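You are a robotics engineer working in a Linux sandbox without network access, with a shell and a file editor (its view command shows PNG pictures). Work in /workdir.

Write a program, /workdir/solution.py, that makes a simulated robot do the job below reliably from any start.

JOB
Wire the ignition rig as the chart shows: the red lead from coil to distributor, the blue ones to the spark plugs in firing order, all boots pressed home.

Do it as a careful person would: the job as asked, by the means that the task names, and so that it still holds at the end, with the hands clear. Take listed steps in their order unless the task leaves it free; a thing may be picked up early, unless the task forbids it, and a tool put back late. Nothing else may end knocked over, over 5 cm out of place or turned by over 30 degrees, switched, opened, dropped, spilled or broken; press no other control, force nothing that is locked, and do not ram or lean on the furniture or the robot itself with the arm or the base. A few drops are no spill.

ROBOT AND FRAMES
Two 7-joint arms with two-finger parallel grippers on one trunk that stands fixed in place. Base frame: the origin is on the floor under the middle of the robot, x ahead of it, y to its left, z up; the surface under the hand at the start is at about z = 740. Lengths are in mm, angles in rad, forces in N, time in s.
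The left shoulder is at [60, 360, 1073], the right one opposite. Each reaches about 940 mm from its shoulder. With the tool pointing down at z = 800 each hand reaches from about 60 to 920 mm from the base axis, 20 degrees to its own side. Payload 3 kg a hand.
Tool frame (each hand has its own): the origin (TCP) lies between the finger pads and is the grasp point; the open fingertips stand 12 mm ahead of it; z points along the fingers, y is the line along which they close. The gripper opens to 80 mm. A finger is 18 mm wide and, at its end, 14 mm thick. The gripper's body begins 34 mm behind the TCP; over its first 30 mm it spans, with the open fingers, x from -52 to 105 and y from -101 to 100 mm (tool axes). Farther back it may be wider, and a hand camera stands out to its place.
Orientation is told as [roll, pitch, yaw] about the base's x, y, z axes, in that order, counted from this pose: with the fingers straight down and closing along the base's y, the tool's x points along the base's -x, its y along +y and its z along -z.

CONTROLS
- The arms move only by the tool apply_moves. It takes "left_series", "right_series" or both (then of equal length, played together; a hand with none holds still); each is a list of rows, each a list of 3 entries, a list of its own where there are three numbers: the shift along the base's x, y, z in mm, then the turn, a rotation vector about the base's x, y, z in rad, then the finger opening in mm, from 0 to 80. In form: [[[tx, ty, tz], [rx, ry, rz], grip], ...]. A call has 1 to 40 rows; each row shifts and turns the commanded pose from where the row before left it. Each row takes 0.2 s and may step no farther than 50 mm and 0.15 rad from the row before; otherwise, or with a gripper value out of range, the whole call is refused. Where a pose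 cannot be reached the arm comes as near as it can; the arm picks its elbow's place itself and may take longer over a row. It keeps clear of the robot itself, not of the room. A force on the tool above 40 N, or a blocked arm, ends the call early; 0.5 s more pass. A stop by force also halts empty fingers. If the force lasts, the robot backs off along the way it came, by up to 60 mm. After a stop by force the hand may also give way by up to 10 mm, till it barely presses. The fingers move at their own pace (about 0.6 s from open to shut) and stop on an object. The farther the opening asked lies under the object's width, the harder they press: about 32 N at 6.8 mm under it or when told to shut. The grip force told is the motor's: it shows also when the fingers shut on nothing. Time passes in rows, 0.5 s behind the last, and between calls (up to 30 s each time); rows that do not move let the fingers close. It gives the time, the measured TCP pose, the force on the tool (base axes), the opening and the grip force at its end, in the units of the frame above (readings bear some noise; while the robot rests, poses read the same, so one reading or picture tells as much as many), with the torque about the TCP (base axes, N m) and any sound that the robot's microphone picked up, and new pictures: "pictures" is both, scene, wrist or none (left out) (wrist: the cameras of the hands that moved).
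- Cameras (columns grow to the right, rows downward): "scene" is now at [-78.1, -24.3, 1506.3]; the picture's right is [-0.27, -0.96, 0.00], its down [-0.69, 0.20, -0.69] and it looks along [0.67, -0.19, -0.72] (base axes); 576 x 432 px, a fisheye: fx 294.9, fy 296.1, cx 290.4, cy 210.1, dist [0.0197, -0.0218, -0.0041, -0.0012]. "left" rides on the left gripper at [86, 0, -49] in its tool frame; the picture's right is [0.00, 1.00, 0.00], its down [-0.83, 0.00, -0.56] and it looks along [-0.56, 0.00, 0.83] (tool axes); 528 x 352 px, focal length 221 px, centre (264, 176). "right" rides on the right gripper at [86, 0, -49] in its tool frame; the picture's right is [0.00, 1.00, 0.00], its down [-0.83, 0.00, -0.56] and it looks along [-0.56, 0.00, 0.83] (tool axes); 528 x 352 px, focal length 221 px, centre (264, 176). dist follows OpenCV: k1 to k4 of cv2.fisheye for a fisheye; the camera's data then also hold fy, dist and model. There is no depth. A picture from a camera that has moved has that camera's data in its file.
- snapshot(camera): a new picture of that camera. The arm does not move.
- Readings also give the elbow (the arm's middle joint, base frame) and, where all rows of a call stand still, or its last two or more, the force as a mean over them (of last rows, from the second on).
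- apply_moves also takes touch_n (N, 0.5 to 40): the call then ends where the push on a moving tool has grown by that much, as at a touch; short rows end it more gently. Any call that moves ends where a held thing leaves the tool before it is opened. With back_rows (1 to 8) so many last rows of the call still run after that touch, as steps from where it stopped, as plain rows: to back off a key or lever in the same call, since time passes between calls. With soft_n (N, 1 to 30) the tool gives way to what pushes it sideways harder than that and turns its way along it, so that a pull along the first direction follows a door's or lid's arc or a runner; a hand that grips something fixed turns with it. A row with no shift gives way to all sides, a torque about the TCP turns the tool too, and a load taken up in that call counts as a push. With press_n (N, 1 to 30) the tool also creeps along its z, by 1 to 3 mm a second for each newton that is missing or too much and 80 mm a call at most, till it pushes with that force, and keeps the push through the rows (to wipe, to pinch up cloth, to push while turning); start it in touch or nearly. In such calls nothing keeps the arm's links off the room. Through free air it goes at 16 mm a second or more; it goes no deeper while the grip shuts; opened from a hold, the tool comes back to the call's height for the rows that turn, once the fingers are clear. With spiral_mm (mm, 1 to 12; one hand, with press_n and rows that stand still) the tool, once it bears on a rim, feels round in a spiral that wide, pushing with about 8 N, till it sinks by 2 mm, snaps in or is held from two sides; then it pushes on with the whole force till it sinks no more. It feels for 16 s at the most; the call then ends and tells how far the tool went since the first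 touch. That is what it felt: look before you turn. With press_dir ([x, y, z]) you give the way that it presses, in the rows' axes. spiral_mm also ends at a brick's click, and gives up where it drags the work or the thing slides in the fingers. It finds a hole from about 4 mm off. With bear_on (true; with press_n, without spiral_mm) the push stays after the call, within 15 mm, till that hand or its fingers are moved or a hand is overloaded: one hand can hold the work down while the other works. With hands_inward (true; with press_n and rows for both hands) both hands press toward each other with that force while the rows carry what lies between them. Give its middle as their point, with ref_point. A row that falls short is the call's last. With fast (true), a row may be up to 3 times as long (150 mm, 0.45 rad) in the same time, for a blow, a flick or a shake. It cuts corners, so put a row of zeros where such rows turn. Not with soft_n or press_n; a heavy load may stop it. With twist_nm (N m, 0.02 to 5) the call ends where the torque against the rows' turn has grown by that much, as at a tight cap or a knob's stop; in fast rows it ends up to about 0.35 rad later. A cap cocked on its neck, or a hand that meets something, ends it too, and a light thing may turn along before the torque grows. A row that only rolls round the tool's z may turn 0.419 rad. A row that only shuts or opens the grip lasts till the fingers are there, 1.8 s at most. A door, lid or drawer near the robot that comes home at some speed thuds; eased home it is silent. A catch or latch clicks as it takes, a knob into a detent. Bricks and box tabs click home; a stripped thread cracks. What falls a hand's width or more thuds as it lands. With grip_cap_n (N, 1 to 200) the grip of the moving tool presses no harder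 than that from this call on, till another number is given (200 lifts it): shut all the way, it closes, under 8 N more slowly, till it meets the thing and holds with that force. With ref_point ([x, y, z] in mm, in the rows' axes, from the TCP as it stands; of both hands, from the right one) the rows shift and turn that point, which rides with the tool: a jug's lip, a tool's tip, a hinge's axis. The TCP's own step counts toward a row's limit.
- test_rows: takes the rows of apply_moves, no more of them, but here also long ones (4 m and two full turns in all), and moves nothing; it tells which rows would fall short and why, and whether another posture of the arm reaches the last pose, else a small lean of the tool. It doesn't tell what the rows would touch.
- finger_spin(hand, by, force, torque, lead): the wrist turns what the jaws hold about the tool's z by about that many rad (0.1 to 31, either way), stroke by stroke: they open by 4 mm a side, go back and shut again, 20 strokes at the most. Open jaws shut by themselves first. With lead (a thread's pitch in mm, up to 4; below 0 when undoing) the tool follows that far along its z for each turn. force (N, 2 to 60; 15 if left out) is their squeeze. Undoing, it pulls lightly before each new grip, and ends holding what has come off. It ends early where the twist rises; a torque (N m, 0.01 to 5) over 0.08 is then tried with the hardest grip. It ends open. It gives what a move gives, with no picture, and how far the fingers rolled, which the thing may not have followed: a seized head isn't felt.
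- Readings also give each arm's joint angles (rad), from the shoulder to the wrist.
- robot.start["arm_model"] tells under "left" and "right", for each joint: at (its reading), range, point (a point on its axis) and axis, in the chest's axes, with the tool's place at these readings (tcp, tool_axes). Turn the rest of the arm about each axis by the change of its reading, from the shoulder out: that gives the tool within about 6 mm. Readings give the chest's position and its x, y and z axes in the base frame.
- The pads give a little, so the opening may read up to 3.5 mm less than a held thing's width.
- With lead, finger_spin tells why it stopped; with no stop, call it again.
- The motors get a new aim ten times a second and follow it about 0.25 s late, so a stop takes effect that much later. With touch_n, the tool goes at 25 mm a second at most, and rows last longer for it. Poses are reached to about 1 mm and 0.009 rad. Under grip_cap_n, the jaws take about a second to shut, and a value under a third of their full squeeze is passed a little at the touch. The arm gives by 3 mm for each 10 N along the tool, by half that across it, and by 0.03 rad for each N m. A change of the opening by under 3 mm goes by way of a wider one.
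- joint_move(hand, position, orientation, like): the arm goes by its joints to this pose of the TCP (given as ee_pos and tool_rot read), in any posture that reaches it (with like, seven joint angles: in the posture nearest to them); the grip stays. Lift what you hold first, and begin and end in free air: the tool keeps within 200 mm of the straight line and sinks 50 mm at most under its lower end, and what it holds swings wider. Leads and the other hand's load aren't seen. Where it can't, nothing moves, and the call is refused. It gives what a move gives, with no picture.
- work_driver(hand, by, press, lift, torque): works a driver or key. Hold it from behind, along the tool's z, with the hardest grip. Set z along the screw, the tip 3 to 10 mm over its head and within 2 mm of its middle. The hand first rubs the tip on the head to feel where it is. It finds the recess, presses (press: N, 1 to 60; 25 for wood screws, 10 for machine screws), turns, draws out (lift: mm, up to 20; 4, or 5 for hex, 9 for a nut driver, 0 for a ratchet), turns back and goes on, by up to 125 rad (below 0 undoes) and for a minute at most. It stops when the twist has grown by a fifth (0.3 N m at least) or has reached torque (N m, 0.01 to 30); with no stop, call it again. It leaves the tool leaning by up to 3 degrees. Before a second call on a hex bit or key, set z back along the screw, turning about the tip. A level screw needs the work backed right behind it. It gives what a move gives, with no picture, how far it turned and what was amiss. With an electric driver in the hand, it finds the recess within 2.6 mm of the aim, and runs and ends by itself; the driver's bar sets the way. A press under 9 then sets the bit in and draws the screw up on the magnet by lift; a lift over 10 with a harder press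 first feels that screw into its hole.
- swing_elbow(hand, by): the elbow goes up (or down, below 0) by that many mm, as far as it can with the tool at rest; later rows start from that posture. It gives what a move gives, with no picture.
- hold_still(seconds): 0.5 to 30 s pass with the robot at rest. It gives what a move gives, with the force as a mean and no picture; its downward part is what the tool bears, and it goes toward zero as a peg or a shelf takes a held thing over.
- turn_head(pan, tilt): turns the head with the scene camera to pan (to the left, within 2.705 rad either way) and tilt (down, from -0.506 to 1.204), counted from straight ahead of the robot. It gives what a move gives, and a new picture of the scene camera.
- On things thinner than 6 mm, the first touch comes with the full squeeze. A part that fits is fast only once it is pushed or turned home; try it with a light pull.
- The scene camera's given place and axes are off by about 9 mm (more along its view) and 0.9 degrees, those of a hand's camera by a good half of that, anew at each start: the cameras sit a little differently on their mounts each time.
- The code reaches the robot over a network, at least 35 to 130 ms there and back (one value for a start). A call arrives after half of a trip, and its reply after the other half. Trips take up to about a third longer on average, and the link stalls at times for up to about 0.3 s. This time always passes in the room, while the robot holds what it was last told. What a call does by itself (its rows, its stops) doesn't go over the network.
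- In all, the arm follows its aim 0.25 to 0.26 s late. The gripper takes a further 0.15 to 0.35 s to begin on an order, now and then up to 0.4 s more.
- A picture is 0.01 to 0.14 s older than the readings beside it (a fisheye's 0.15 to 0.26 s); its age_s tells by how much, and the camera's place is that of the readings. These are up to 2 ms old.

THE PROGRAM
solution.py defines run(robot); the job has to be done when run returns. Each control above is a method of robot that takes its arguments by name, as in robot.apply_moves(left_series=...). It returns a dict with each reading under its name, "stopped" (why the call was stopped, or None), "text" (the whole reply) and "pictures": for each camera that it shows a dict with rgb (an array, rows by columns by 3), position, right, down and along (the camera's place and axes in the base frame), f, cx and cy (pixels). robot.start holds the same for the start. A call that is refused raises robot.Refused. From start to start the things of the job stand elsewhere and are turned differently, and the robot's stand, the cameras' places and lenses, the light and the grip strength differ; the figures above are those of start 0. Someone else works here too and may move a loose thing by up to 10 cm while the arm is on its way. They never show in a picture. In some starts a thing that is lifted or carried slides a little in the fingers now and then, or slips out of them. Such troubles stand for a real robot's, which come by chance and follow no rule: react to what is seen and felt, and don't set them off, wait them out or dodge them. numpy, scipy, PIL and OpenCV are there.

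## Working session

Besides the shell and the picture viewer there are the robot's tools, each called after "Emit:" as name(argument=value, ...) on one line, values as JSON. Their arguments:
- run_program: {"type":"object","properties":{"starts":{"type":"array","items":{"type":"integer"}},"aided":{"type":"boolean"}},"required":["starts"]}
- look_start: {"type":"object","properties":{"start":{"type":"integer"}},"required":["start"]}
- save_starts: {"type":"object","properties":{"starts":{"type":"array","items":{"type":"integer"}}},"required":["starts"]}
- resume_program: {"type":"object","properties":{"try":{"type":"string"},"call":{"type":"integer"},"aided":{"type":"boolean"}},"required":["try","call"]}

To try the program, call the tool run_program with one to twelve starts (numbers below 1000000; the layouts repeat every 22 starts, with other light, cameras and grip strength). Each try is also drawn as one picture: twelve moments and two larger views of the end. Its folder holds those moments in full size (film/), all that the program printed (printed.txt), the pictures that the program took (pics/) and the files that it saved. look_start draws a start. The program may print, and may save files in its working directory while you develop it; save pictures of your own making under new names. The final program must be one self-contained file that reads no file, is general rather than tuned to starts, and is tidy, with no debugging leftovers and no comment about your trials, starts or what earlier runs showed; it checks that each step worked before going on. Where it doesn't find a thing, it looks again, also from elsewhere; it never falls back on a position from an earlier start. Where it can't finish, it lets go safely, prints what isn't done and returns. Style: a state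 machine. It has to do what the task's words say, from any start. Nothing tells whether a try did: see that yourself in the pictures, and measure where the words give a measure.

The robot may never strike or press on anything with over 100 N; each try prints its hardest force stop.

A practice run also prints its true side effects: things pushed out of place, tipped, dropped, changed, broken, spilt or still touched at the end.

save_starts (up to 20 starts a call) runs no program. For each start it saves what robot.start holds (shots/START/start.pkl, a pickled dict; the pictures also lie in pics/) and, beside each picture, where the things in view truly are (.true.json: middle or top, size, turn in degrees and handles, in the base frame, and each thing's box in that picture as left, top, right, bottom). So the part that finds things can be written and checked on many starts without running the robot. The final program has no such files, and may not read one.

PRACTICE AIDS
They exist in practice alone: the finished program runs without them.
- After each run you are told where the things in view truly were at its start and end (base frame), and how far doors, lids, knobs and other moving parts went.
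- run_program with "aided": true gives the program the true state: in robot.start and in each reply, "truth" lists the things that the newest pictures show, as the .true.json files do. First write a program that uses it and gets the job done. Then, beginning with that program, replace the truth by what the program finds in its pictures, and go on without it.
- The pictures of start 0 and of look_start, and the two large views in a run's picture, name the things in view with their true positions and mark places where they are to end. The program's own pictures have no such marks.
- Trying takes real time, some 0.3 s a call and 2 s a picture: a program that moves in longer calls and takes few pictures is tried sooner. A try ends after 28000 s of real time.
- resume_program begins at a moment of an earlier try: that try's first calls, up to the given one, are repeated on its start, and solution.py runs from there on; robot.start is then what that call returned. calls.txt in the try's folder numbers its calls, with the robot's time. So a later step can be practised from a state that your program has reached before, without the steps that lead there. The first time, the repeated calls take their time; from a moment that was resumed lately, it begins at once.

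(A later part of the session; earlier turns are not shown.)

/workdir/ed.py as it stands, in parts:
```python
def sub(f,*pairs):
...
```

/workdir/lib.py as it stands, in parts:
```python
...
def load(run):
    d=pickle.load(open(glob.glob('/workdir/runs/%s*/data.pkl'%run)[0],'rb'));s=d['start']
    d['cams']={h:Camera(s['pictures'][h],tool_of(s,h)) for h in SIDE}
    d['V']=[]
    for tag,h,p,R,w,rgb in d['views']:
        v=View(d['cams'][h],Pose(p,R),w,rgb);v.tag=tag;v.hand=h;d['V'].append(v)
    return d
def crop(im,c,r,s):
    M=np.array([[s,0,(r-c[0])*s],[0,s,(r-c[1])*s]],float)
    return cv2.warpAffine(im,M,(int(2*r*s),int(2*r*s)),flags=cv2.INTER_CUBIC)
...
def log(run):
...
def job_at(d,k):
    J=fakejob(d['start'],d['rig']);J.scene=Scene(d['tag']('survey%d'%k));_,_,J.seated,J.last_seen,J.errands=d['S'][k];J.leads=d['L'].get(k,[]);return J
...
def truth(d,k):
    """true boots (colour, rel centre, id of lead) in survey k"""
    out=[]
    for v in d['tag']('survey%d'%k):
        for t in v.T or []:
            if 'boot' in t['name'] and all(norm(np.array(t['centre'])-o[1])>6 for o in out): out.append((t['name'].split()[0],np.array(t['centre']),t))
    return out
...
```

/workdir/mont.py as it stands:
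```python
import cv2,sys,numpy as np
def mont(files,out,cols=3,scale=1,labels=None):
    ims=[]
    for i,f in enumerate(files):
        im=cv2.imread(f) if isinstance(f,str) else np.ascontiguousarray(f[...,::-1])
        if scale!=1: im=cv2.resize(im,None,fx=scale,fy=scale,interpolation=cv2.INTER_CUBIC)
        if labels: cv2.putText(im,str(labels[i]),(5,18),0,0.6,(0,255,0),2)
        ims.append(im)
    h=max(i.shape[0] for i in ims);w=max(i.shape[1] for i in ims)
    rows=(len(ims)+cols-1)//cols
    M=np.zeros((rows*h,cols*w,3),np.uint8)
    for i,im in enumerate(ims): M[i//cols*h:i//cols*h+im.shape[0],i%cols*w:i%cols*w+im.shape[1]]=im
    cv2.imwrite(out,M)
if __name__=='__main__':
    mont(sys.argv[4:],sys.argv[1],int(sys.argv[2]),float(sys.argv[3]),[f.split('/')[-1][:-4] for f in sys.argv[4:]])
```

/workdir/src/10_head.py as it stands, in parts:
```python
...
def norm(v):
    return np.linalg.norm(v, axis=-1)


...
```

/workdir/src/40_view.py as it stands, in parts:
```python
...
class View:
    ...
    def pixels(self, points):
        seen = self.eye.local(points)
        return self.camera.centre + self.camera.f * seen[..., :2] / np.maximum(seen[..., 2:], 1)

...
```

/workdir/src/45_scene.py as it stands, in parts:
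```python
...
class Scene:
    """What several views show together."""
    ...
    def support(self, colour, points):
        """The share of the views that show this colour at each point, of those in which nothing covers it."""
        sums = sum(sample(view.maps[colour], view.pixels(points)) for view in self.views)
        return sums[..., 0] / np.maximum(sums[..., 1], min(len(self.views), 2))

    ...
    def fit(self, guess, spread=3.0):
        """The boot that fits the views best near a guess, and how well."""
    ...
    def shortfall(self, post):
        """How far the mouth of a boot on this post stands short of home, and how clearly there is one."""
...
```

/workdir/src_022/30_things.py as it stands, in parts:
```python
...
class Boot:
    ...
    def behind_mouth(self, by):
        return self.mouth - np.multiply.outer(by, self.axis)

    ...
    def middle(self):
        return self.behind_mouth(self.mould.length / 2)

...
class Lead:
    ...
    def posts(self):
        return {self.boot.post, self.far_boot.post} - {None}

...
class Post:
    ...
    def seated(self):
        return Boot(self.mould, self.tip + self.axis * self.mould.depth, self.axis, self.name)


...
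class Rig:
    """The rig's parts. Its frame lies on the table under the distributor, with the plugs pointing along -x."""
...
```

```bash
cd /workdir && cat dev_hook.py lib.py ed.py mk.sh t12.py t11.py
```

```text
# ---- practice instrumentation
import pickle,time
np.set_printoptions(precision=1,suppress=True,linewidth=200)
def run(robot):
    global print
    lines=[];say=print;print=lambda *a:lines.append(' '.join(map(str,a)))
    Job.MOST_SETBACKS,Job.MOST_ERRANDS=LIMITS
    J=Job(robot);out=[];ev=[];tag=['find_rig'];T=[None];n=[0];t0=time.time()
    rel=lambda p:(np.array(p)-J.rig.frame.p).round().astype(int).tolist()
    def true_near(p,col):
        c=[t for t in T[0] or [] if col in t['name'] and 'boot' in t['name']]
        return min(c,key=lambda t:norm(np.array(t['centre'])-p)) if c else None
    call=Link.call
    def call2(self,control,**k):
        n[0]+=1
        try: r=call(self,control,**k)
        except Setback:
            if 'like' in k: print('     #%d refused'%n[0],J.arms[k['hand']].q.round(2).tolist(),np.round(k['like'],2).tolist(),np.round(k['position']))
            raise
        if 'press_n' in k and 'snap' not in str(r.get('heard')): print('     #%d spiral'%n[0],[l for l in r['text'].split('\n') if 'went' in l or 'stopped' in l])
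        if control=='snapshot': T[0]=r.get('truth')
        if r.get('heard') not in (None,'','snap') or r.get('stopped') and 'press_n' not in k: print('     #%d %s heard=%s stopped=%s'%(n[0],control,r.get('heard'),str(r.get('stopped'))[:70] if 'press_n' not in k else ''))
        for h in SIDE:
            if control!='snapshot' and norm(np.array(r[h+'_force']))>5: print('     #%d force'%n[0],h,r[h+'_force'],rel(r[h+'_ee_pos']) if J.rig else '')
        return r
    Link.call=call2
    pic=Arm.picture
    def pic2(self):
        v=pic(self);out.append((tag[0],self.name,v.tool.p,v.tool.R,v.width,cv2.imencode('.png',v.rgb)[1],T[0]));return v
    Arm.picture=pic2
    place=Arm.place
    def place2(self,pose,like=None):
        place(self,pose,like);e=J.errand
        if e and e.post and e.post.name in('plug 1','plug 3') and tag[0][:5]=='carry' and T[0] and like is not None and any(np.allclose(like,q) for q in np.vstack([e.routes[2][-1:],e.routes[3]])):
            B=[t for t in robot.snapshot(camera='scene').get('truth') or [] if 'black' in t['name'] and t['centre'][1]>J.rig.frame.p[1]-100 and norm(t['centre']-J.rig.posts['centre'].tip)>20 and all(norm(t['centre']-l.far_boot.middle)>5 for l in J.leads)]
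            print('      lay',rel(self.pose.p),[(rel(t['centre']),t['tilt']) for t in B])
    Arm.place=place2
    def inhand(label):
        e=J.errand;a=J.arms[e.hand];tag[0]='%s%d'%(label,J.errands);a.picture()
        if J.held:
            ev.append((label,len(out)-1,J.held.mould.colour,J.held.mouth,J.held.axis))
            t=true_near(a.pose.p,J.held.mould.colour)
            if t and (norm(a.pose.local(t['centre'])-J.held.middle)>2 or abs(t['tilt']-np.degrees(np.arccos(abs(a.pose.R@J.held.axis)[2])))>4.5): print('    %s w %.1f true-held %s tilt %d vs %.0f'%(label,a.width,a.pose.local(t['centre'])-J.held.middle,t['tilt'],np.degrees(np.arccos(abs(a.pose.R@J.held.axis)[2]))))
    def wrap(name):
        f=getattr(Job,name)
        def g(self):
            tag[0]='%s%d'%(name,self.errands);c=time.process_time();k=len(out)
            if name=='survey': ev.append(('state',n[0],set(self.seated),{},self.errands))
            at=n[0];r=f(self);c=time.process_time()-c
            if name=='find_rig': print('rig',self.rig.frame.p,np.degrees(rotvec(self.rig.frame.R)[2]).round(2))
            if name=='survey':
                print('  S%d #%d t%.0f views %d cpu %.0f'%(self.errands,at,self.link.readings['time_s'],len(out)-k,c),' | '.join(l.colour[0]+' '+'-'.join(b.post or '?'*(not b.seen)+'%d,%d,%d@%.0f'%(*rel(b.middle),np.degrees(np.arctan2(b.axis[1],b.axis[0]))) for b in (l.boot,l.far_boot))+('' if l.posts else 'X'*int(l.crossed))+'RL'[int(l.curl>0)] for l in self.leads if len(l.posts)<2))
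                ev.append(('leads',self.errands,[(l.colour,l.path,[(b.mould.colour,b.mouth,b.axis,b.post) for b in(l.boot,l.far_boot)]) for l in self.leads]))
                TT=[t for o in out[k:] for t in o[6] or [] if 'boot' in t['name']]
                off={n_:min(norm(np.array(t['centre'])-self.rig.posts[n_].seated().middle) for t in TT) for n_ in self.seated} if TT else {}
                if any(v>2 for v in off.values()): print('    OFF',{a:round(float(v),1) for a,v in off.items() if v>2})
                if self.ajar: print('    AJAR',{a:np.round(self.scene.shortfall(self.rig.posts[a]),2).tolist() for a in self.ajar})
                if STOP(self): return State.DONE
            if name=='choose' and r is State.GRASP:
                e=self.errand;print('E%d %s %s %s grip %.2f back %d cost %.1f from %s to %s cpu %.0f'%(self.errands,e.kind,e.post.name if e.post else '',e.hand,e.hold.grip.lean*e.hold.grip.facing,e.hold.back,e.cost,rel(e.hold.pose.p),rel(e.legs[-1][-1].p),c))
            if name=='grasp' and T[0]: inhand('gripped')
            if name=='carry' and T[0]: inhand('carried')
            return r
        setattr(Job,name,g)
    for s in State:
        if s is not State.DONE: wrap(s.name.lower())
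    try:
        if RESUME:
            R=pickle.loads(RESUME);J.rig=Rig(Pose(*R['frame']));J.wiring=R['wiring'];_,n[0],J.seated,J.last_seen,J.errands=R['state']
            for h,a in J.arms.items(): a.camera.mount=Pose(*R['cams'][h][:2]);a.camera.white=R['cams'][h][2];a.opening=50.
            Job.find_rig=lambda self:State.SURVEY
        J.run()
    finally:
        print('sim %.0f real %.0f cpu %.0f setbacks %d errands %d'%(J.link.readings['time_s'],time.time()-t0,time.process_time(),J.setbacks,J.errands))
        open('log.txt','w').write('\n'.join(lines)+'\n');say('\n'.join(l[:100] for l in lines[-2:]))
        if J.rig: pickle.dump(dict(views=out,ev=ev,frame=(J.rig.frame.p,J.rig.frame.R),wiring=J.wiring,start=dict(robot.start),cams={h:(a.camera.mount.p,a.camera.mount.R,a.camera.white) for h,a in J.arms.items()}),open('log.pkl','wb'))
RESUME=None
LIMITS=8,23
STOP=lambda J:False
import glob,pickle,time,sys
exec(''.join(open(f).read() for f in sorted(glob.glob('/workdir/src/*.py'))))
from mont import mont
np.set_printoptions(precision=2,suppress=True,linewidth=200)
def tool_of(r,h): return Pose(np.array(r[h+'_ee_pos'],float),Rotation.from_euler('xyz',r[h+'_tool_rot']).as_matrix()@Arm.FLIP)
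def load(run):
    d=pickle.load(open(glob.glob('/workdir/runs/%s*/data.pkl'%run)[0],'rb'));s=d['start']
    d['cams']={h:Camera(s['pictures'][h],tool_of(s,h)) for h in SIDE}
    d['V']=[]
    for tag,h,p,R,w,rgb in d['views']:
        v=View(d['cams'][h],Pose(p,R),w,rgb);v.tag=tag;v.hand=h;d['V'].append(v)
    return d
def crop(im,c,r,s):
    M=np.array([[s,0,(r-c[0])*s],[0,s,(r-c[1])*s]],float)
    return cv2.warpAffine(im,M,(int(2*r*s),int(2*r*s)),flags=cv2.INTER_CUBIC)
def prep(run):
    d=load(run);inv=lambda v:(np.abs(v.pixels(d['cap']+[0,0,118])-[264,125])<[230,105]).all()
    F,m=calibrate([v for v in d['V'] if v.tag in('cal','find','post','survey') and inv(v)],Pose(d['cap'],np.eye(3)))
    d['rig']=Rig(F);print(F.p,m)
    for h,c in d['cams'].items():
        P=F.world(grid(range(-330,-60,10),range(-400,500,10),[0]))
        c.white=np.median(np.vstack([sample(np.float32(v.rgb),v.pixels(P))[sample(v.unhidden,v.pixels(P))==1] for v in d['V'][:28] if v.hand==h]),0)
    return d
def cmp(b,T,C):
    t=min((t for t in T if 'boot' in t['name']),key=lambda t:norm(np.array(t['centre'])-b.middle))
    y=np.degrees(np.arctan2(b.axis[1],b.axis[0]))
    return '%s %s err %s yaw %.0f err %.1f tilt %.0f/%d'%(b.mould.colour[:3],(b.middle-C).round(),(b.middle-t['centre']).round(1),y,(y-t['yaw'])%180-90,np.degrees(np.arcsin(b.axis[2])),90-t['tilt'])
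COL=[(255,255,0),(0,255,0),(255,0,255),(0,255,255),(255,255,255),(255,128,0)]
def draw(v,paths,s=1.5):
    im=cv2.resize(v.rgb,None,fx=s,fy=s)
    for p,c in zip(paths,COL*3): cv2.polylines(im,[np.int32(((v.pixels(p)+.5)*s-.5)*16)],False,c,1,cv2.LINE_AA,4)
    return im
def plan_view(paths,C,s=1.0,y0=450,y1=-350):
    im=np.full((int(500*s),int((y0-y1)*s),3),30,np.uint8)
    for x in range(-400,100,100): im[int((80-x)*s)]=70;cv2.putText(im,str(x),(0,int((80-x)*s)),0,.35,(200,200,200))
    for y in range((y1//100+1)*100,y0,100): im[:,int((y0-y)*s)]=70;cv2.putText(im,str(y),(int((y0-y)*s),10),0,.35,(200,200,200))
    for p,c in zip(paths,COL*3):
        p=p-C;q=np.int32(np.column_stack([y0-p[:,1],80-p[:,0]])*s);cv2.polylines(im,[q],False,c,1,cv2.LINE_AA)
        for k in range(5,len(p),11): cv2.putText(im,'%d'%p[k,2],tuple(q[k].tolist()),0,.35,c)
    return im
class FakeRobot:
    class Refused(Exception): pass
    def __init__(s,start): s.start=start
def fakejob(start,rig):
    J=Job(FakeRobot(start));J.rig=rig;J.wiring.update({"plug 1": "near left", "plug 3": "far left", "plug 4": "far right", "plug 2": "near right"});r=J.link.readings=dict(start)
    for h,a in J.arms.items():
        P=a.joints.pose(a.REST);r[h+'_joint angles']=a.REST;r[h+'_ee_pos']=P.p;r[h+'_tool_rot']=Rotation.from_matrix(P.R@a.FLIP).as_euler('xyz')
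    return J
def tell(J):
    e=J.errand;rel=lambda p:(p-J.rig.frame.p).round()
    print(e.kind,e.post.name if e.post else '',e.hand,e.hold.grip.lean*e.hold.grip.facing,e.hold.back,round(e.cost,1),rel(e.hold.pose.p),rel(e.legs[-1][-1].p))
def log(run):
    d=pickle.load(open(sorted(glob.glob('/workdir/runs/%s/log.pkl'%run))[-1],'rb'));s=d['start']
    if 'arm_model' not in s or 'left' not in s['pictures']: s=d['start']=pickle.load(open('/workdir/shots/0/start.pkl','rb'))
    C={h:Camera(s['pictures'][h],tool_of(s,h)) for h in SIDE}
    for h,c in C.items(): c.mount=Pose(*d['cams'][h][:2]);c.white=d['cams'][h][2]
    d['V']=[];d['rig']=Rig(Pose(*d['frame']));d['C']=d['frame'][0]
    for tag,h,p,R,w,png,T in d['views']:
        v=View(C[h],Pose(p,R),w,cv2.imdecode(png,1));v.tag=tag;v.hand=h;v.T=T;d['V'].append(v)
    M={'black':BLACK,'orange':ORANGE}
    d['L']={e[1]:[Lead(c,*[Boot(M[b[0]],*b[1:]) for b in B],p) for c,p,B in e[2]] for e in d['ev'] if e[0]=='leads'}
    d['S']={e[4]:e for e in d['ev'] if e[0]=='state'}
    d['tag']=lambda t:[v for v in d['V'] if v.tag==t]
    return d
def job_at(d,k):
    J=fakejob(d['start'],d['rig']);J.scene=Scene(d['tag']('survey%d'%k));_,_,J.seated,J.last_seen,J.errands=d['S'][k];J.leads=d['L'].get(k,[]);return J
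def full(l): return np.vstack([l.boot.mouth,l.path,l.far_boot.mouth])
import os
if os.path.exists('/workdir/v/a.png'): os.remove('/workdir/v/a.png')
def moved(leads,by):
    mb=lambda b:Boot(b.mould,b.mouth+by,b.axis,b.post)
    return [Lead(l.colour,mb(l.boot),mb(l.far_boot),l.path+by) for l in leads]
CAPS=[(607,-109),(607,-59),(657,-209),(657,-9),(707,-159),(707,-9),(757,-209),(757,-109)]
def truth(d,k):
    """true boots (colour, rel centre, id of lead) in survey k"""
    out=[]
    for v in d['tag']('survey%d'%k):
        for t in v.T or []:
            if 'boot' in t['name'] and all(norm(np.array(t['centre'])-o[1])>6 for o in out): out.append((t['name'].split()[0],np.array(t['centre']),t))
    return out
def line(L,C):
    return ' | '.join(l.colour[0]+' '+'-'.join(b.post or '?'*(not b.seen)+'%d,%d,%d@%.0f'%(*(b.middle-C).round(),np.degrees(np.arctan2(b.axis[1],b.axis[0]))) for b in (l.boot,l.far_boot)) for l in L if len(l.posts)<2)
def resurvey(d,k,run=None):
    J=job_at(d,k);V=J.scene.views;n0=(6 if J.seated.issuperset(Rig.PLUGS) else 9)+2*('centre' in J.seated)
    J.leads=d['L'].get(k-1,[]);J.free_ends={l.boot.post:l.far_boot.middle for l in J.leads if len(l.posts)==1 and l.far_boot.seen}
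    for n in (n0,n0+6):
        J.scene=Scene(V[:n]);L=J.make_out_leads(n>n0)
        if len(L)==5: break
    J.leads=L;return J,n>n0
def sub(f,*pairs):
    import glob
    f=glob.glob('src/%s*'%f)[0] if f.isdigit() else f
    s=open(f).read()
    for p in pairs:
        assert p[0] in s,(f,p[0])
        if len(p)==2: s=s.replace(*p)
        else:
            i=s.index(p[0]);j=s.index(p[1],i) if p[1] else len(s);s=s[:i]+p[2]+s[j:]
    open(f,'w').write(s)
cat src/*.py dev_hook.py > solution.py; [ -n "$1" ] && echo "$1" >> solution.py; python3 -m py_compile solution.py
from lib import *
for s,k in ((18,8),(8,13),(8,15),(17,9),(16,10),(0,11),(9,8),(17,7),(14,13),(21,12),(7,11),(14,12),(21,11),(10,10),(8,9),(3,11),(1,11)):
    d=log('022_start%d'%s);J,g=resurvey(d,k);print(s,k,{n:(b.middle-d['C']).round() for n,b in J.ajar.items()},len(J.leads),end=' ')
    J.seated=set().union(*(l.posts for l in J.leads));t=time.time()
    try: J.choose();print('%.0fs lee %.2f'%(time.time()-t,J.arms[J.errand.hand].joints.leeway(np.vstack(J.errand.routes)).min()),end=' ');tell(J)
    except Setback as x: print(x)
from lib import *
from multiprocessing import Pool
cv2.setNumThreads(1)
OUT=np.arange(-4,14.1,0.5)
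def profile(S,post):
    b=post.seated();tot=np.zeros(len(OUT));cnt=1e-6;tot2=tot*0
    for v in S.views:
        to=unit(v.eye.p-b.mouth);h=across(to,b.axis);w=(norm(h)*v.scale(b.mouth))**2*(to@b.axis<0);h=unit(h)
        rim=b.mould.radius*unit(h+np.outer([-.5,0,.5],np.cross(h,b.axis)))
        i,o=(sample(v.maps['brown' if b.mould is BLACK else 'orange'],v.pixels(b.behind_mouth(OUT+s)[:,None]+rim)) for s in (2.5,-2.5))
        w*=sample(v.unhidden,v.pixels(b.mouth[None]))[0]
        tot+=w*(i-o)[...,0].mean(1)*(1 if b.mould is ORANGE else -1);cnt+=w
    c=tot/cnt;w=np.maximum(c-.7*c.max(),1e-9)
    return OUT@w/w.sum(),c.max(),0,S.support(b.mould.colour,b.behind_mouth(np.array([22,27,32.]))).mean()
def one(f):
    d=log(f[5:]);out=[];ks=sorted(d['L'])
    for k in ks[-1::-4][:3]:
        J=job_at(d,k);T=truth(d,k);S=Scene(J.scene.views[:11])
        for n,post in J.rig.posts.items():
            b=post.seated();t=min(T,key=lambda t:norm(t[1]-b.middle))
            if n in J.seated and norm(t[1]-b.middle)>30: continue
            out.append((n,n in J.seated,(b.middle-t[1])@b.axis if norm(t[1]-b.middle)<22 else 99,*profile(S,post),f[9:],k))
        for v in d['V']: v.__dict__.pop('maps',0)
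    return out
R=sum(Pool(2).map(one,sorted(glob.glob('runs/022_start*')),1),[]);pickle.dump(R,open('seat.pkl','wb'))
for n in sorted({r[0] for r in R}):
    A=np.array([r[2:7] for r in R if r[0]==n and r[1]]);B=np.array([r[2:7] for r in R if r[0]==n and not r[1] and r[2]==99]).reshape(-1,5)
    print('%-10s %2d true %.1f..%.1f | 1D err %.1f sd %.1f max %.1f q>%.2f | fit err %.1f sd %.1f max %.1f q>%.2f | empty q<%.2f %.2f'%(n,len(A),A[:,0].min(),A[:,0].max(),*[v for i in (1,3) for e in [A[:,i]-A[:,0]] for v in (e.mean(),e.std(),e.max(),A[:,i+1].min())],B[:,2].max(initial=0),B[:,4].max(initial=0)))
for r in R:
    if 1.8<r[2]<99: print(r[0],r[1],np.round(r[2:7],1),r[7:])
```

```bash
cd /workdir && export OMP_NUM_THREADS=1 && cat > t13.py <<'EOF'
from lib import *
from multiprocessing import Pool
cv2.setNumThreads(1)
def one(f):
    d=log(f[5:]);out=[];ks=sorted(d['L'])
    for k in ks[-1::-2][:8]:
        J=job_at(d,k);T=truth(d,k);n0=(6 if J.seated.issuperset(Rig.PLUGS) else 9)+2*('centre' in J.seated);S=Scene(J.scene.views[:n0])
        for n,post in J.rig.posts.items():
            b=post.seated();t=min(T,key=lambda t:norm(t[1]-b.middle))
            sh,cl=S.shortfall(post)
            sup=S.support(b.mould.colour,b.behind_mouth(sh+np.array([4,10,16,22.]))).mean()
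            out.append((n,n in J.seated,(b.middle-t[1])@b.axis if norm(t[1]-b.middle)<22 else 99,sh,cl,sup,f[9:],k))
        for v in d['V']: v.__dict__.pop('maps',0)
    return out
R=sum(Pool(2).map(one,sorted(glob.glob('runs/%s_start*'%sys.argv[1])),1),[]);pickle.dump(R,open('seat.pkl','wb'))
for n in sorted({r[0] for r in R}):
    A=np.array([r[2:6] for r in R if r[0]==n and r[2]<99]).reshape(-1,4);B=np.array([r[2:6] for r in R if r[0]==n and r[2]==99]).reshape(-1,4)
    if len(A): print('%-10s %3d err %.1f..%.1f clear>%.2f sup>%.2f | empty %d clear<%.2f sup<%.2f'%(n,len(A),(A[:,1]-A[:,0]).min(),(A[:,1]-A[:,0]).max(),A[:,2].min(),A[:,3].min(),len(B),B[:,2].max(initial=0),B[:,3].max(initial=0)))
for r in R:
    if 1.8<r[2]<99 or r[4]>.3 and r[3]>(4 if r[0] in Rig.TOWERS else 2): print(r[0],r[1],np.round(r[2:6],2),r[6:])
EOF
time python3 t13.py 022
```

```text
centre      81 err 0.7..3.0 clear>0.55 sup>0.21 | empty 15 clear<0.21 sup<0.00
coil        83 err -1.0..1.2 clear>0.51 sup>0.61 | empty 13 clear<0.57 sup<0.33
far left    14 err -0.1..4.3 clear>0.13 sup>0.46 | empty 82 clear<0.11 sup<0.11
far right    5 err 1.5..2.6 clear>0.22 sup>0.44 | empty 91 clear<0.47 sup<0.11
near left   23 err -0.8..1.7 clear>0.43 sup>0.21 | empty 73 clear<0.15 sup<0.01
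near right   4 err -1.7..0.9 clear>0.16 sup>0.63 | empty 92 clear<0.18 sup<0.09
plug 1      41 err -0.4..4.5 clear>0.78 sup>0.90 | empty 55 clear<0.00 sup<0.00
plug 2      74 err -0.4..1.8 clear>0.82 sup>0.85 | empty 22 clear<0.00 sup<0.00
plug 3      63 err -0.2..2.3 clear>0.78 sup>0.84 | empty 33 clear<0.00 sup<0.00
plug 4      72 err -0.2..1.8 clear>0.63 sup>0.64 | empty 24 clear<0.03 sup<0.18
plug 3 True [1.66 3.88 0.96 0.92] ('start1', 21)
plug 3 True [0.66 2.99 0.97 0.93] ('start1', 19)
plug 2 True [0.83 2.15 0.91 0.85] ('start10', 24)
far right False [99.   14.7   0.42  0.  ] ('start14', 7)
coil False [99.   12.31  0.52  0.  ] ('start14', 7)
coil False [99.   12.38  0.49  0.  ] ('start14', 5)
far right False [99.   14.81  0.3   0.  ] ('start16', 3)
coil False [99.   13.19  0.52  0.  ] ('start16', 3)
far right False [99.   14.4   0.36  0.  ] ('start17', 10)
coil False [99.   13.48  0.53  0.33] ('start17', 10)
coil False [99.   12.85  0.52  0.11] ('start17', 8)
coil False [99.   13.54  0.48  0.12] ('start17', 6)
plug 3 False [11.53 12.91  0.99  1.  ] ('start18', 15)
plug 3 False [10.53 11.29  0.98  1.  ] ('start18', 13)
plug 3 False [7.53 9.04 0.98 1.  ] ('start18', 11)
plug 3 False [6.53 7.88 0.93 1.  ] ('start18', 9)
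coil False [99.   12.56  0.55  0.  ] ('start18', 3)
far right False [99.   15.    0.31  0.  ] ('start18', 1)
coil False [99.   12.84  0.57  0.  ] ('start18', 1)
plug 4 True [0.45 2.05 0.92 0.89] ('start21', 17)
coil False [99.   13.15  0.56  0.  ] ('start21', 5)
far right False [99.   15.    0.34  0.  ] ('start21', 3)
coil False [99.   13.03  0.45  0.  ] ('start21', 3)
far right False [99.   14.72  0.47  0.  ] ('start3', 4)
coil False [99.   12.7   0.53  0.  ] ('start3', 4)
coil False [99.   12.42  0.53  0.  ] ('start3', 2)
plug 4 True [1.71 2.34 0.88 0.8 ] ('start7', 24)
plug 1 False [15.35 19.81  0.85  0.9 ] ('start8', 14)
coil False [99.   11.93  0.5   0.03] ('start9', 4)
real	0m22.979s
user	0m35.693s
sys	0m3.027s
```

```bash
cd /workdir && export OMP_NUM_THREADS=1 && cat > t.py <<'EOF'
from lib import *
R=pickle.load(open('seat.pkl','rb'))
for r in R:
    if r[0][:4]=='plug' and r[2]<99 and r[3]-r[2]>1.1: print(r[0],np.round(r[2:6],2),r[6:])
print([(r[7],round(r[2],1),round(r[3],1)) for r in R if r[0]=='plug 3' and r[6]=='start1'])
d=log('022_start1');V=d['tag']('survey19')[:8];p=d['rig'].posts['plug 3'];b=p.seated()
ims=[]
for v in V:
    c=v.pixels(b.middle[None])[0];ims.append(crop(v.rgb,c,45,4))
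mont(ims,'v/a.png',4)
print([t[2] for t in truth(d,19) if norm(t[1]-b.middle)<10])
EOF
python3 t.py
```

```text
plug 1 [-1.68  0.24  0.9   1.  ] ('start1', 21)
plug 2 [-1.52  0.23  0.94  0.96] ('start1', 21)
plug 3 [1.66 3.88 0.96 0.92] ('start1', 21)
plug 4 [-0.17  1.44  0.88  0.83] ('start1', 21)
plug 1 [-1.68  0.46  0.91  1.  ] ('start1', 19)
plug 2 [-1.52  0.28  0.95  0.96] ('start1', 19)
plug 3 [0.66 2.99 0.97 0.93] ('start1', 19)
plug 4 [-0.17  1.66  0.9   0.82] ('start1', 19)
plug 1 [-1.68  0.53  0.92  1.  ] ('start1', 17)
plug 2 [-1.52  0.19  0.92  0.96] ('start1', 17)
plug 3 [-0.34  1.43  0.92  0.92] ('start1', 17)
plug 4 [-0.17  1.47  0.88  0.83] ('start1', 17)
plug 1 [-1.68  0.34  0.84  1.  ] ('start1', 15)
plug 2 [-1.52  0.33  0.94  0.89] ('start1', 15)
plug 3 [-1.34  0.63  0.94  0.95] ('start1', 15)
plug 4 [-1.17  0.5   0.89  0.83] ('start1', 15)
plug 1 [-1.69  0.4   0.9   1.  ] ('start1', 13)
plug 2 [-1.52  0.07  0.94  0.87] ('start1', 13)
plug 3 [-1.34  0.57  0.92  1.  ] ('start1', 13)
plug 4 [-1.17  0.26  0.92  1.  ] ('start1', 13)
plug 2 [-1.52 -0.21  0.9   0.91] ('start1', 11)
plug 3 [-1.34  0.26  0.91  1.  ] ('start1', 11)
plug 4 [-1.17  0.3   0.95  1.  ] ('start1', 11)
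plug 2 [0.83 2.15 0.91 0.85] ('start10', 24)
plug 3 [-0.09  1.35  0.93  0.98] ('start10', 24)
plug 3 [-0.09  1.18  0.94  0.97] ('start10', 22)
plug 4 [-1.    0.38  0.83  0.84] ('start10', 22)
plug 3 [-0.09  1.17  0.96  0.97] ('start10', 20)
plug 3 [-0.09  1.38  0.97  1.  ] ('start10', 18)
plug 3 [-0.09  1.34  0.94  1.  ] ('start10', 16)
plug 3 [11.53 12.91  0.99  1.  ] ('start18', 15)
plug 3 [7.53 9.04 0.98 1.  ] ('start18', 11)
plug 3 [6.53 7.88 0.93 1.  ] ('start18', 9)
plug 1 [-0.57  1.08  0.8   1.  ] ('start21', 17)
plug 4 [0.45 2.05 0.92 0.89] ('start21', 17)
plug 4 [0.45 1.79 0.94 1.  ] ('start21', 15)
plug 3 [-0.56  0.55  0.93  0.97] ('start21', 13)
plug 1 [15.35 19.81  0.85  0.9 ] ('start8', 14)
plug 1 [-0.83  0.77  0.82  1.  ] ('start9', 18)
plug 3 [-0.76  0.47  0.78  0.84] ('start9', 18)
plug 1 [-0.83  1.16  0.78  1.  ] ('start9', 16)
plug 3 [-0.76  0.52  0.84  0.96] ('start9', 16)
plug 4 [-0.72  0.43  0.89  0.88] ('start9', 16)
plug 1 [-0.83  0.66  0.82  1.  ] ('start9', 14)
plug 3 [-0.76  0.44  0.79  0.97] ('start9', 14)
plug 1 [-0.83  0.74  0.8   1.  ] ('start9', 12)
plug 2 [-0.79  0.39  0.87  0.89] ('start9', 12)
plug 3 [-0.76  0.45  0.92  1.  ] ('start9', 12)
plug 4 [-0.72  0.4   0.91  1.  ] ('start9', 12)
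plug 2 [-0.79  0.36  0.88  0.93] ('start9', 8)
plug 4 [-0.72  0.45  0.86  1.  ] ('start9', 8)
[(21, np.float64(1.7), np.float64(3.9)), (19, np.float64(0.7), np.float64(3.0)), (17, np.float64(-0.3), np.float64(1.4)), (15, np.float64(-1.3), np.float64(0.6)), (13, np.float64(-1.3), np.float64(0.6)), (11, np.float64(-1.3), np.float64(0.3)), (9, 99, np.float64(11.5)), (7, 99, np.float64(11.5))]
[{'name': 'orange plug boot', 'centre': [558.0, 73.0, 786.0], 'size': [17.0, 16.0, 50.0], 'yaw': -90.0, 'tilt': 88, 'foot_top_z': [777.0, 795.0]}]
```

View /workdir/v/a.png

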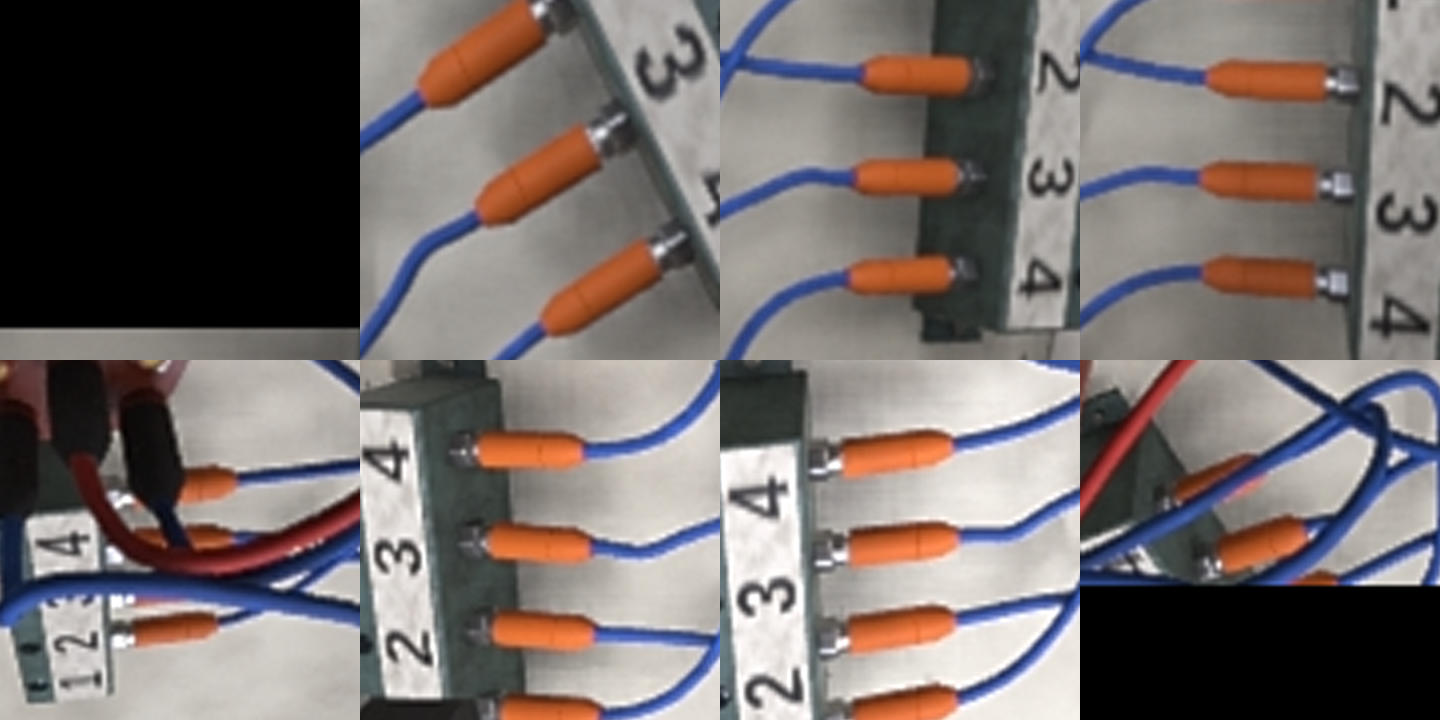

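```bash
cd /workdir && export OMP_NUM_THREADS=1 && python3 - <<'EOF'
from ed import sub
sub('45',('''        if clear < 0.4 or shortfall < (4 if post.name in Rig.TOWERS else 2):
            return None
        boot = replace(post.seated(), mouth=post.seated().behind_mouth(shortfall))
        return boot if post.name in Rig.TOWERS else replace(self.fit(boot)[0], post=post.name)
''','''        boot, upright = replace(post.seated(), mouth=post.seated().behind_mouth(shortfall)), post.name in Rig.TOWERS
        shown = self.support(post.mould.colour, boot.behind_mouth(np.arange(4, 23, 6))).mean()
        if clear < 0.4 or shortfall < (4.5 if upright else 2) or shown < (0.2 if upright else 0.5):
            return None
        return boot if upright else replace(self.fit(boot)[0], post=post.name)
'''))
EOF
python3 t12.py && sh mk.sh "LIMITS=8,24" && cp -r src src_023
```

```text
18 8 {'plug 3': array([-55., 182.,  45.])} 5 1s lee 0.75 seat anew plug 3 left 0.35 0.0 0 [-55. 182.  52.] [-75. 183.  52.]
8 13 {'plug 1': array([-63., 280.,  43.])} 5 1s lee 0.69 seat anew plug 1 left 0.35 0.0 0 [-63. 280.  50.] [-74. 275.  52.]
8 15 {'plug 1': array([-65., 285.,  41.])} 5 1s lee 0.52 seat anew plug 1 left 0.35 0.0 0 [-65. 285.  48.] [-74. 275.  52.]
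17 9 {'coil': array([ -48., -120.,   44.])} 5 0s lee 0.60 seat anew coil right 0.35 0.0 0 [ -50. -120.   51.] [ -58. -121.   53.]
16 10 {'plug 1': array([-66., 278.,  39.])} 5 1s lee 0.36 seat anew plug 1 left 0.35 0.0 0 [-66. 278.  46.] [-73. 275.  52.]
0 11 {} 5 2s lee 0.69 turn over by 1.4  left -0.2 0.0 0.9 [-33. 459.  16.] [-29. 665.  94.]
9 8 {} 5 1s lee 0.27 turn over by 1.4  left 0.35 0.0 1.6 [-20. 426.  17.] [-130.  535.   94.]
17 7 {} 5 1s lee 0.64 aside  left 0.35 0.0 6.4 [-117.  218.   17.] [-110.  182.   19.]
14 13 {} 5 1s lee 0.71 draw by cable  right 0.05 34.0 2.3 [-90. 176.  35.] [-225.    9.   23.]
21 12 {} 5 1s lee 0.71 draw by cable  right 0.05 106.0 2.8 [-162.  247.   33.] [-270.  145.   23.]
7 11 {} 5 1s lee 0.85 draw by cable  left -0.05 34.0 2.0 [-87. 270.  24.] [-266.   99.   23.]
14 12 {} 5 1s lee 0.76 draw by cable  right 0.05 34.0 1.7 [-88. 179.  26.] [-266.   57.   23.]
21 11 {} 5 0s lee 0.11 seat plug 1 left 0.35 0.0 0.0 [ -7. 657.  19.] [-91. 275.  52.]
10 10 {} 5 1s lee 0.18 seat plug 3 left 0.35 0.0 0.0 [-10. 528.  16.] [-90. 182.  53.]
8 9 {} 5 0s lee 0.18 seat plug 3 left 0.35 0.0 0.0 [-12. 657.  20.] [-91. 183.  52.]
3 11 {} 5 0s lee 0.54 seat far left left 0.72 0.0 6.8 [-248.  -13.   16.] [ 21.  30. 149.]
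1 11 {} 5 2s lee 0.11 seat plug 1 left 0.05 0.0 1.0 [-11. 658.  19.] [-92. 274.  52.]
```

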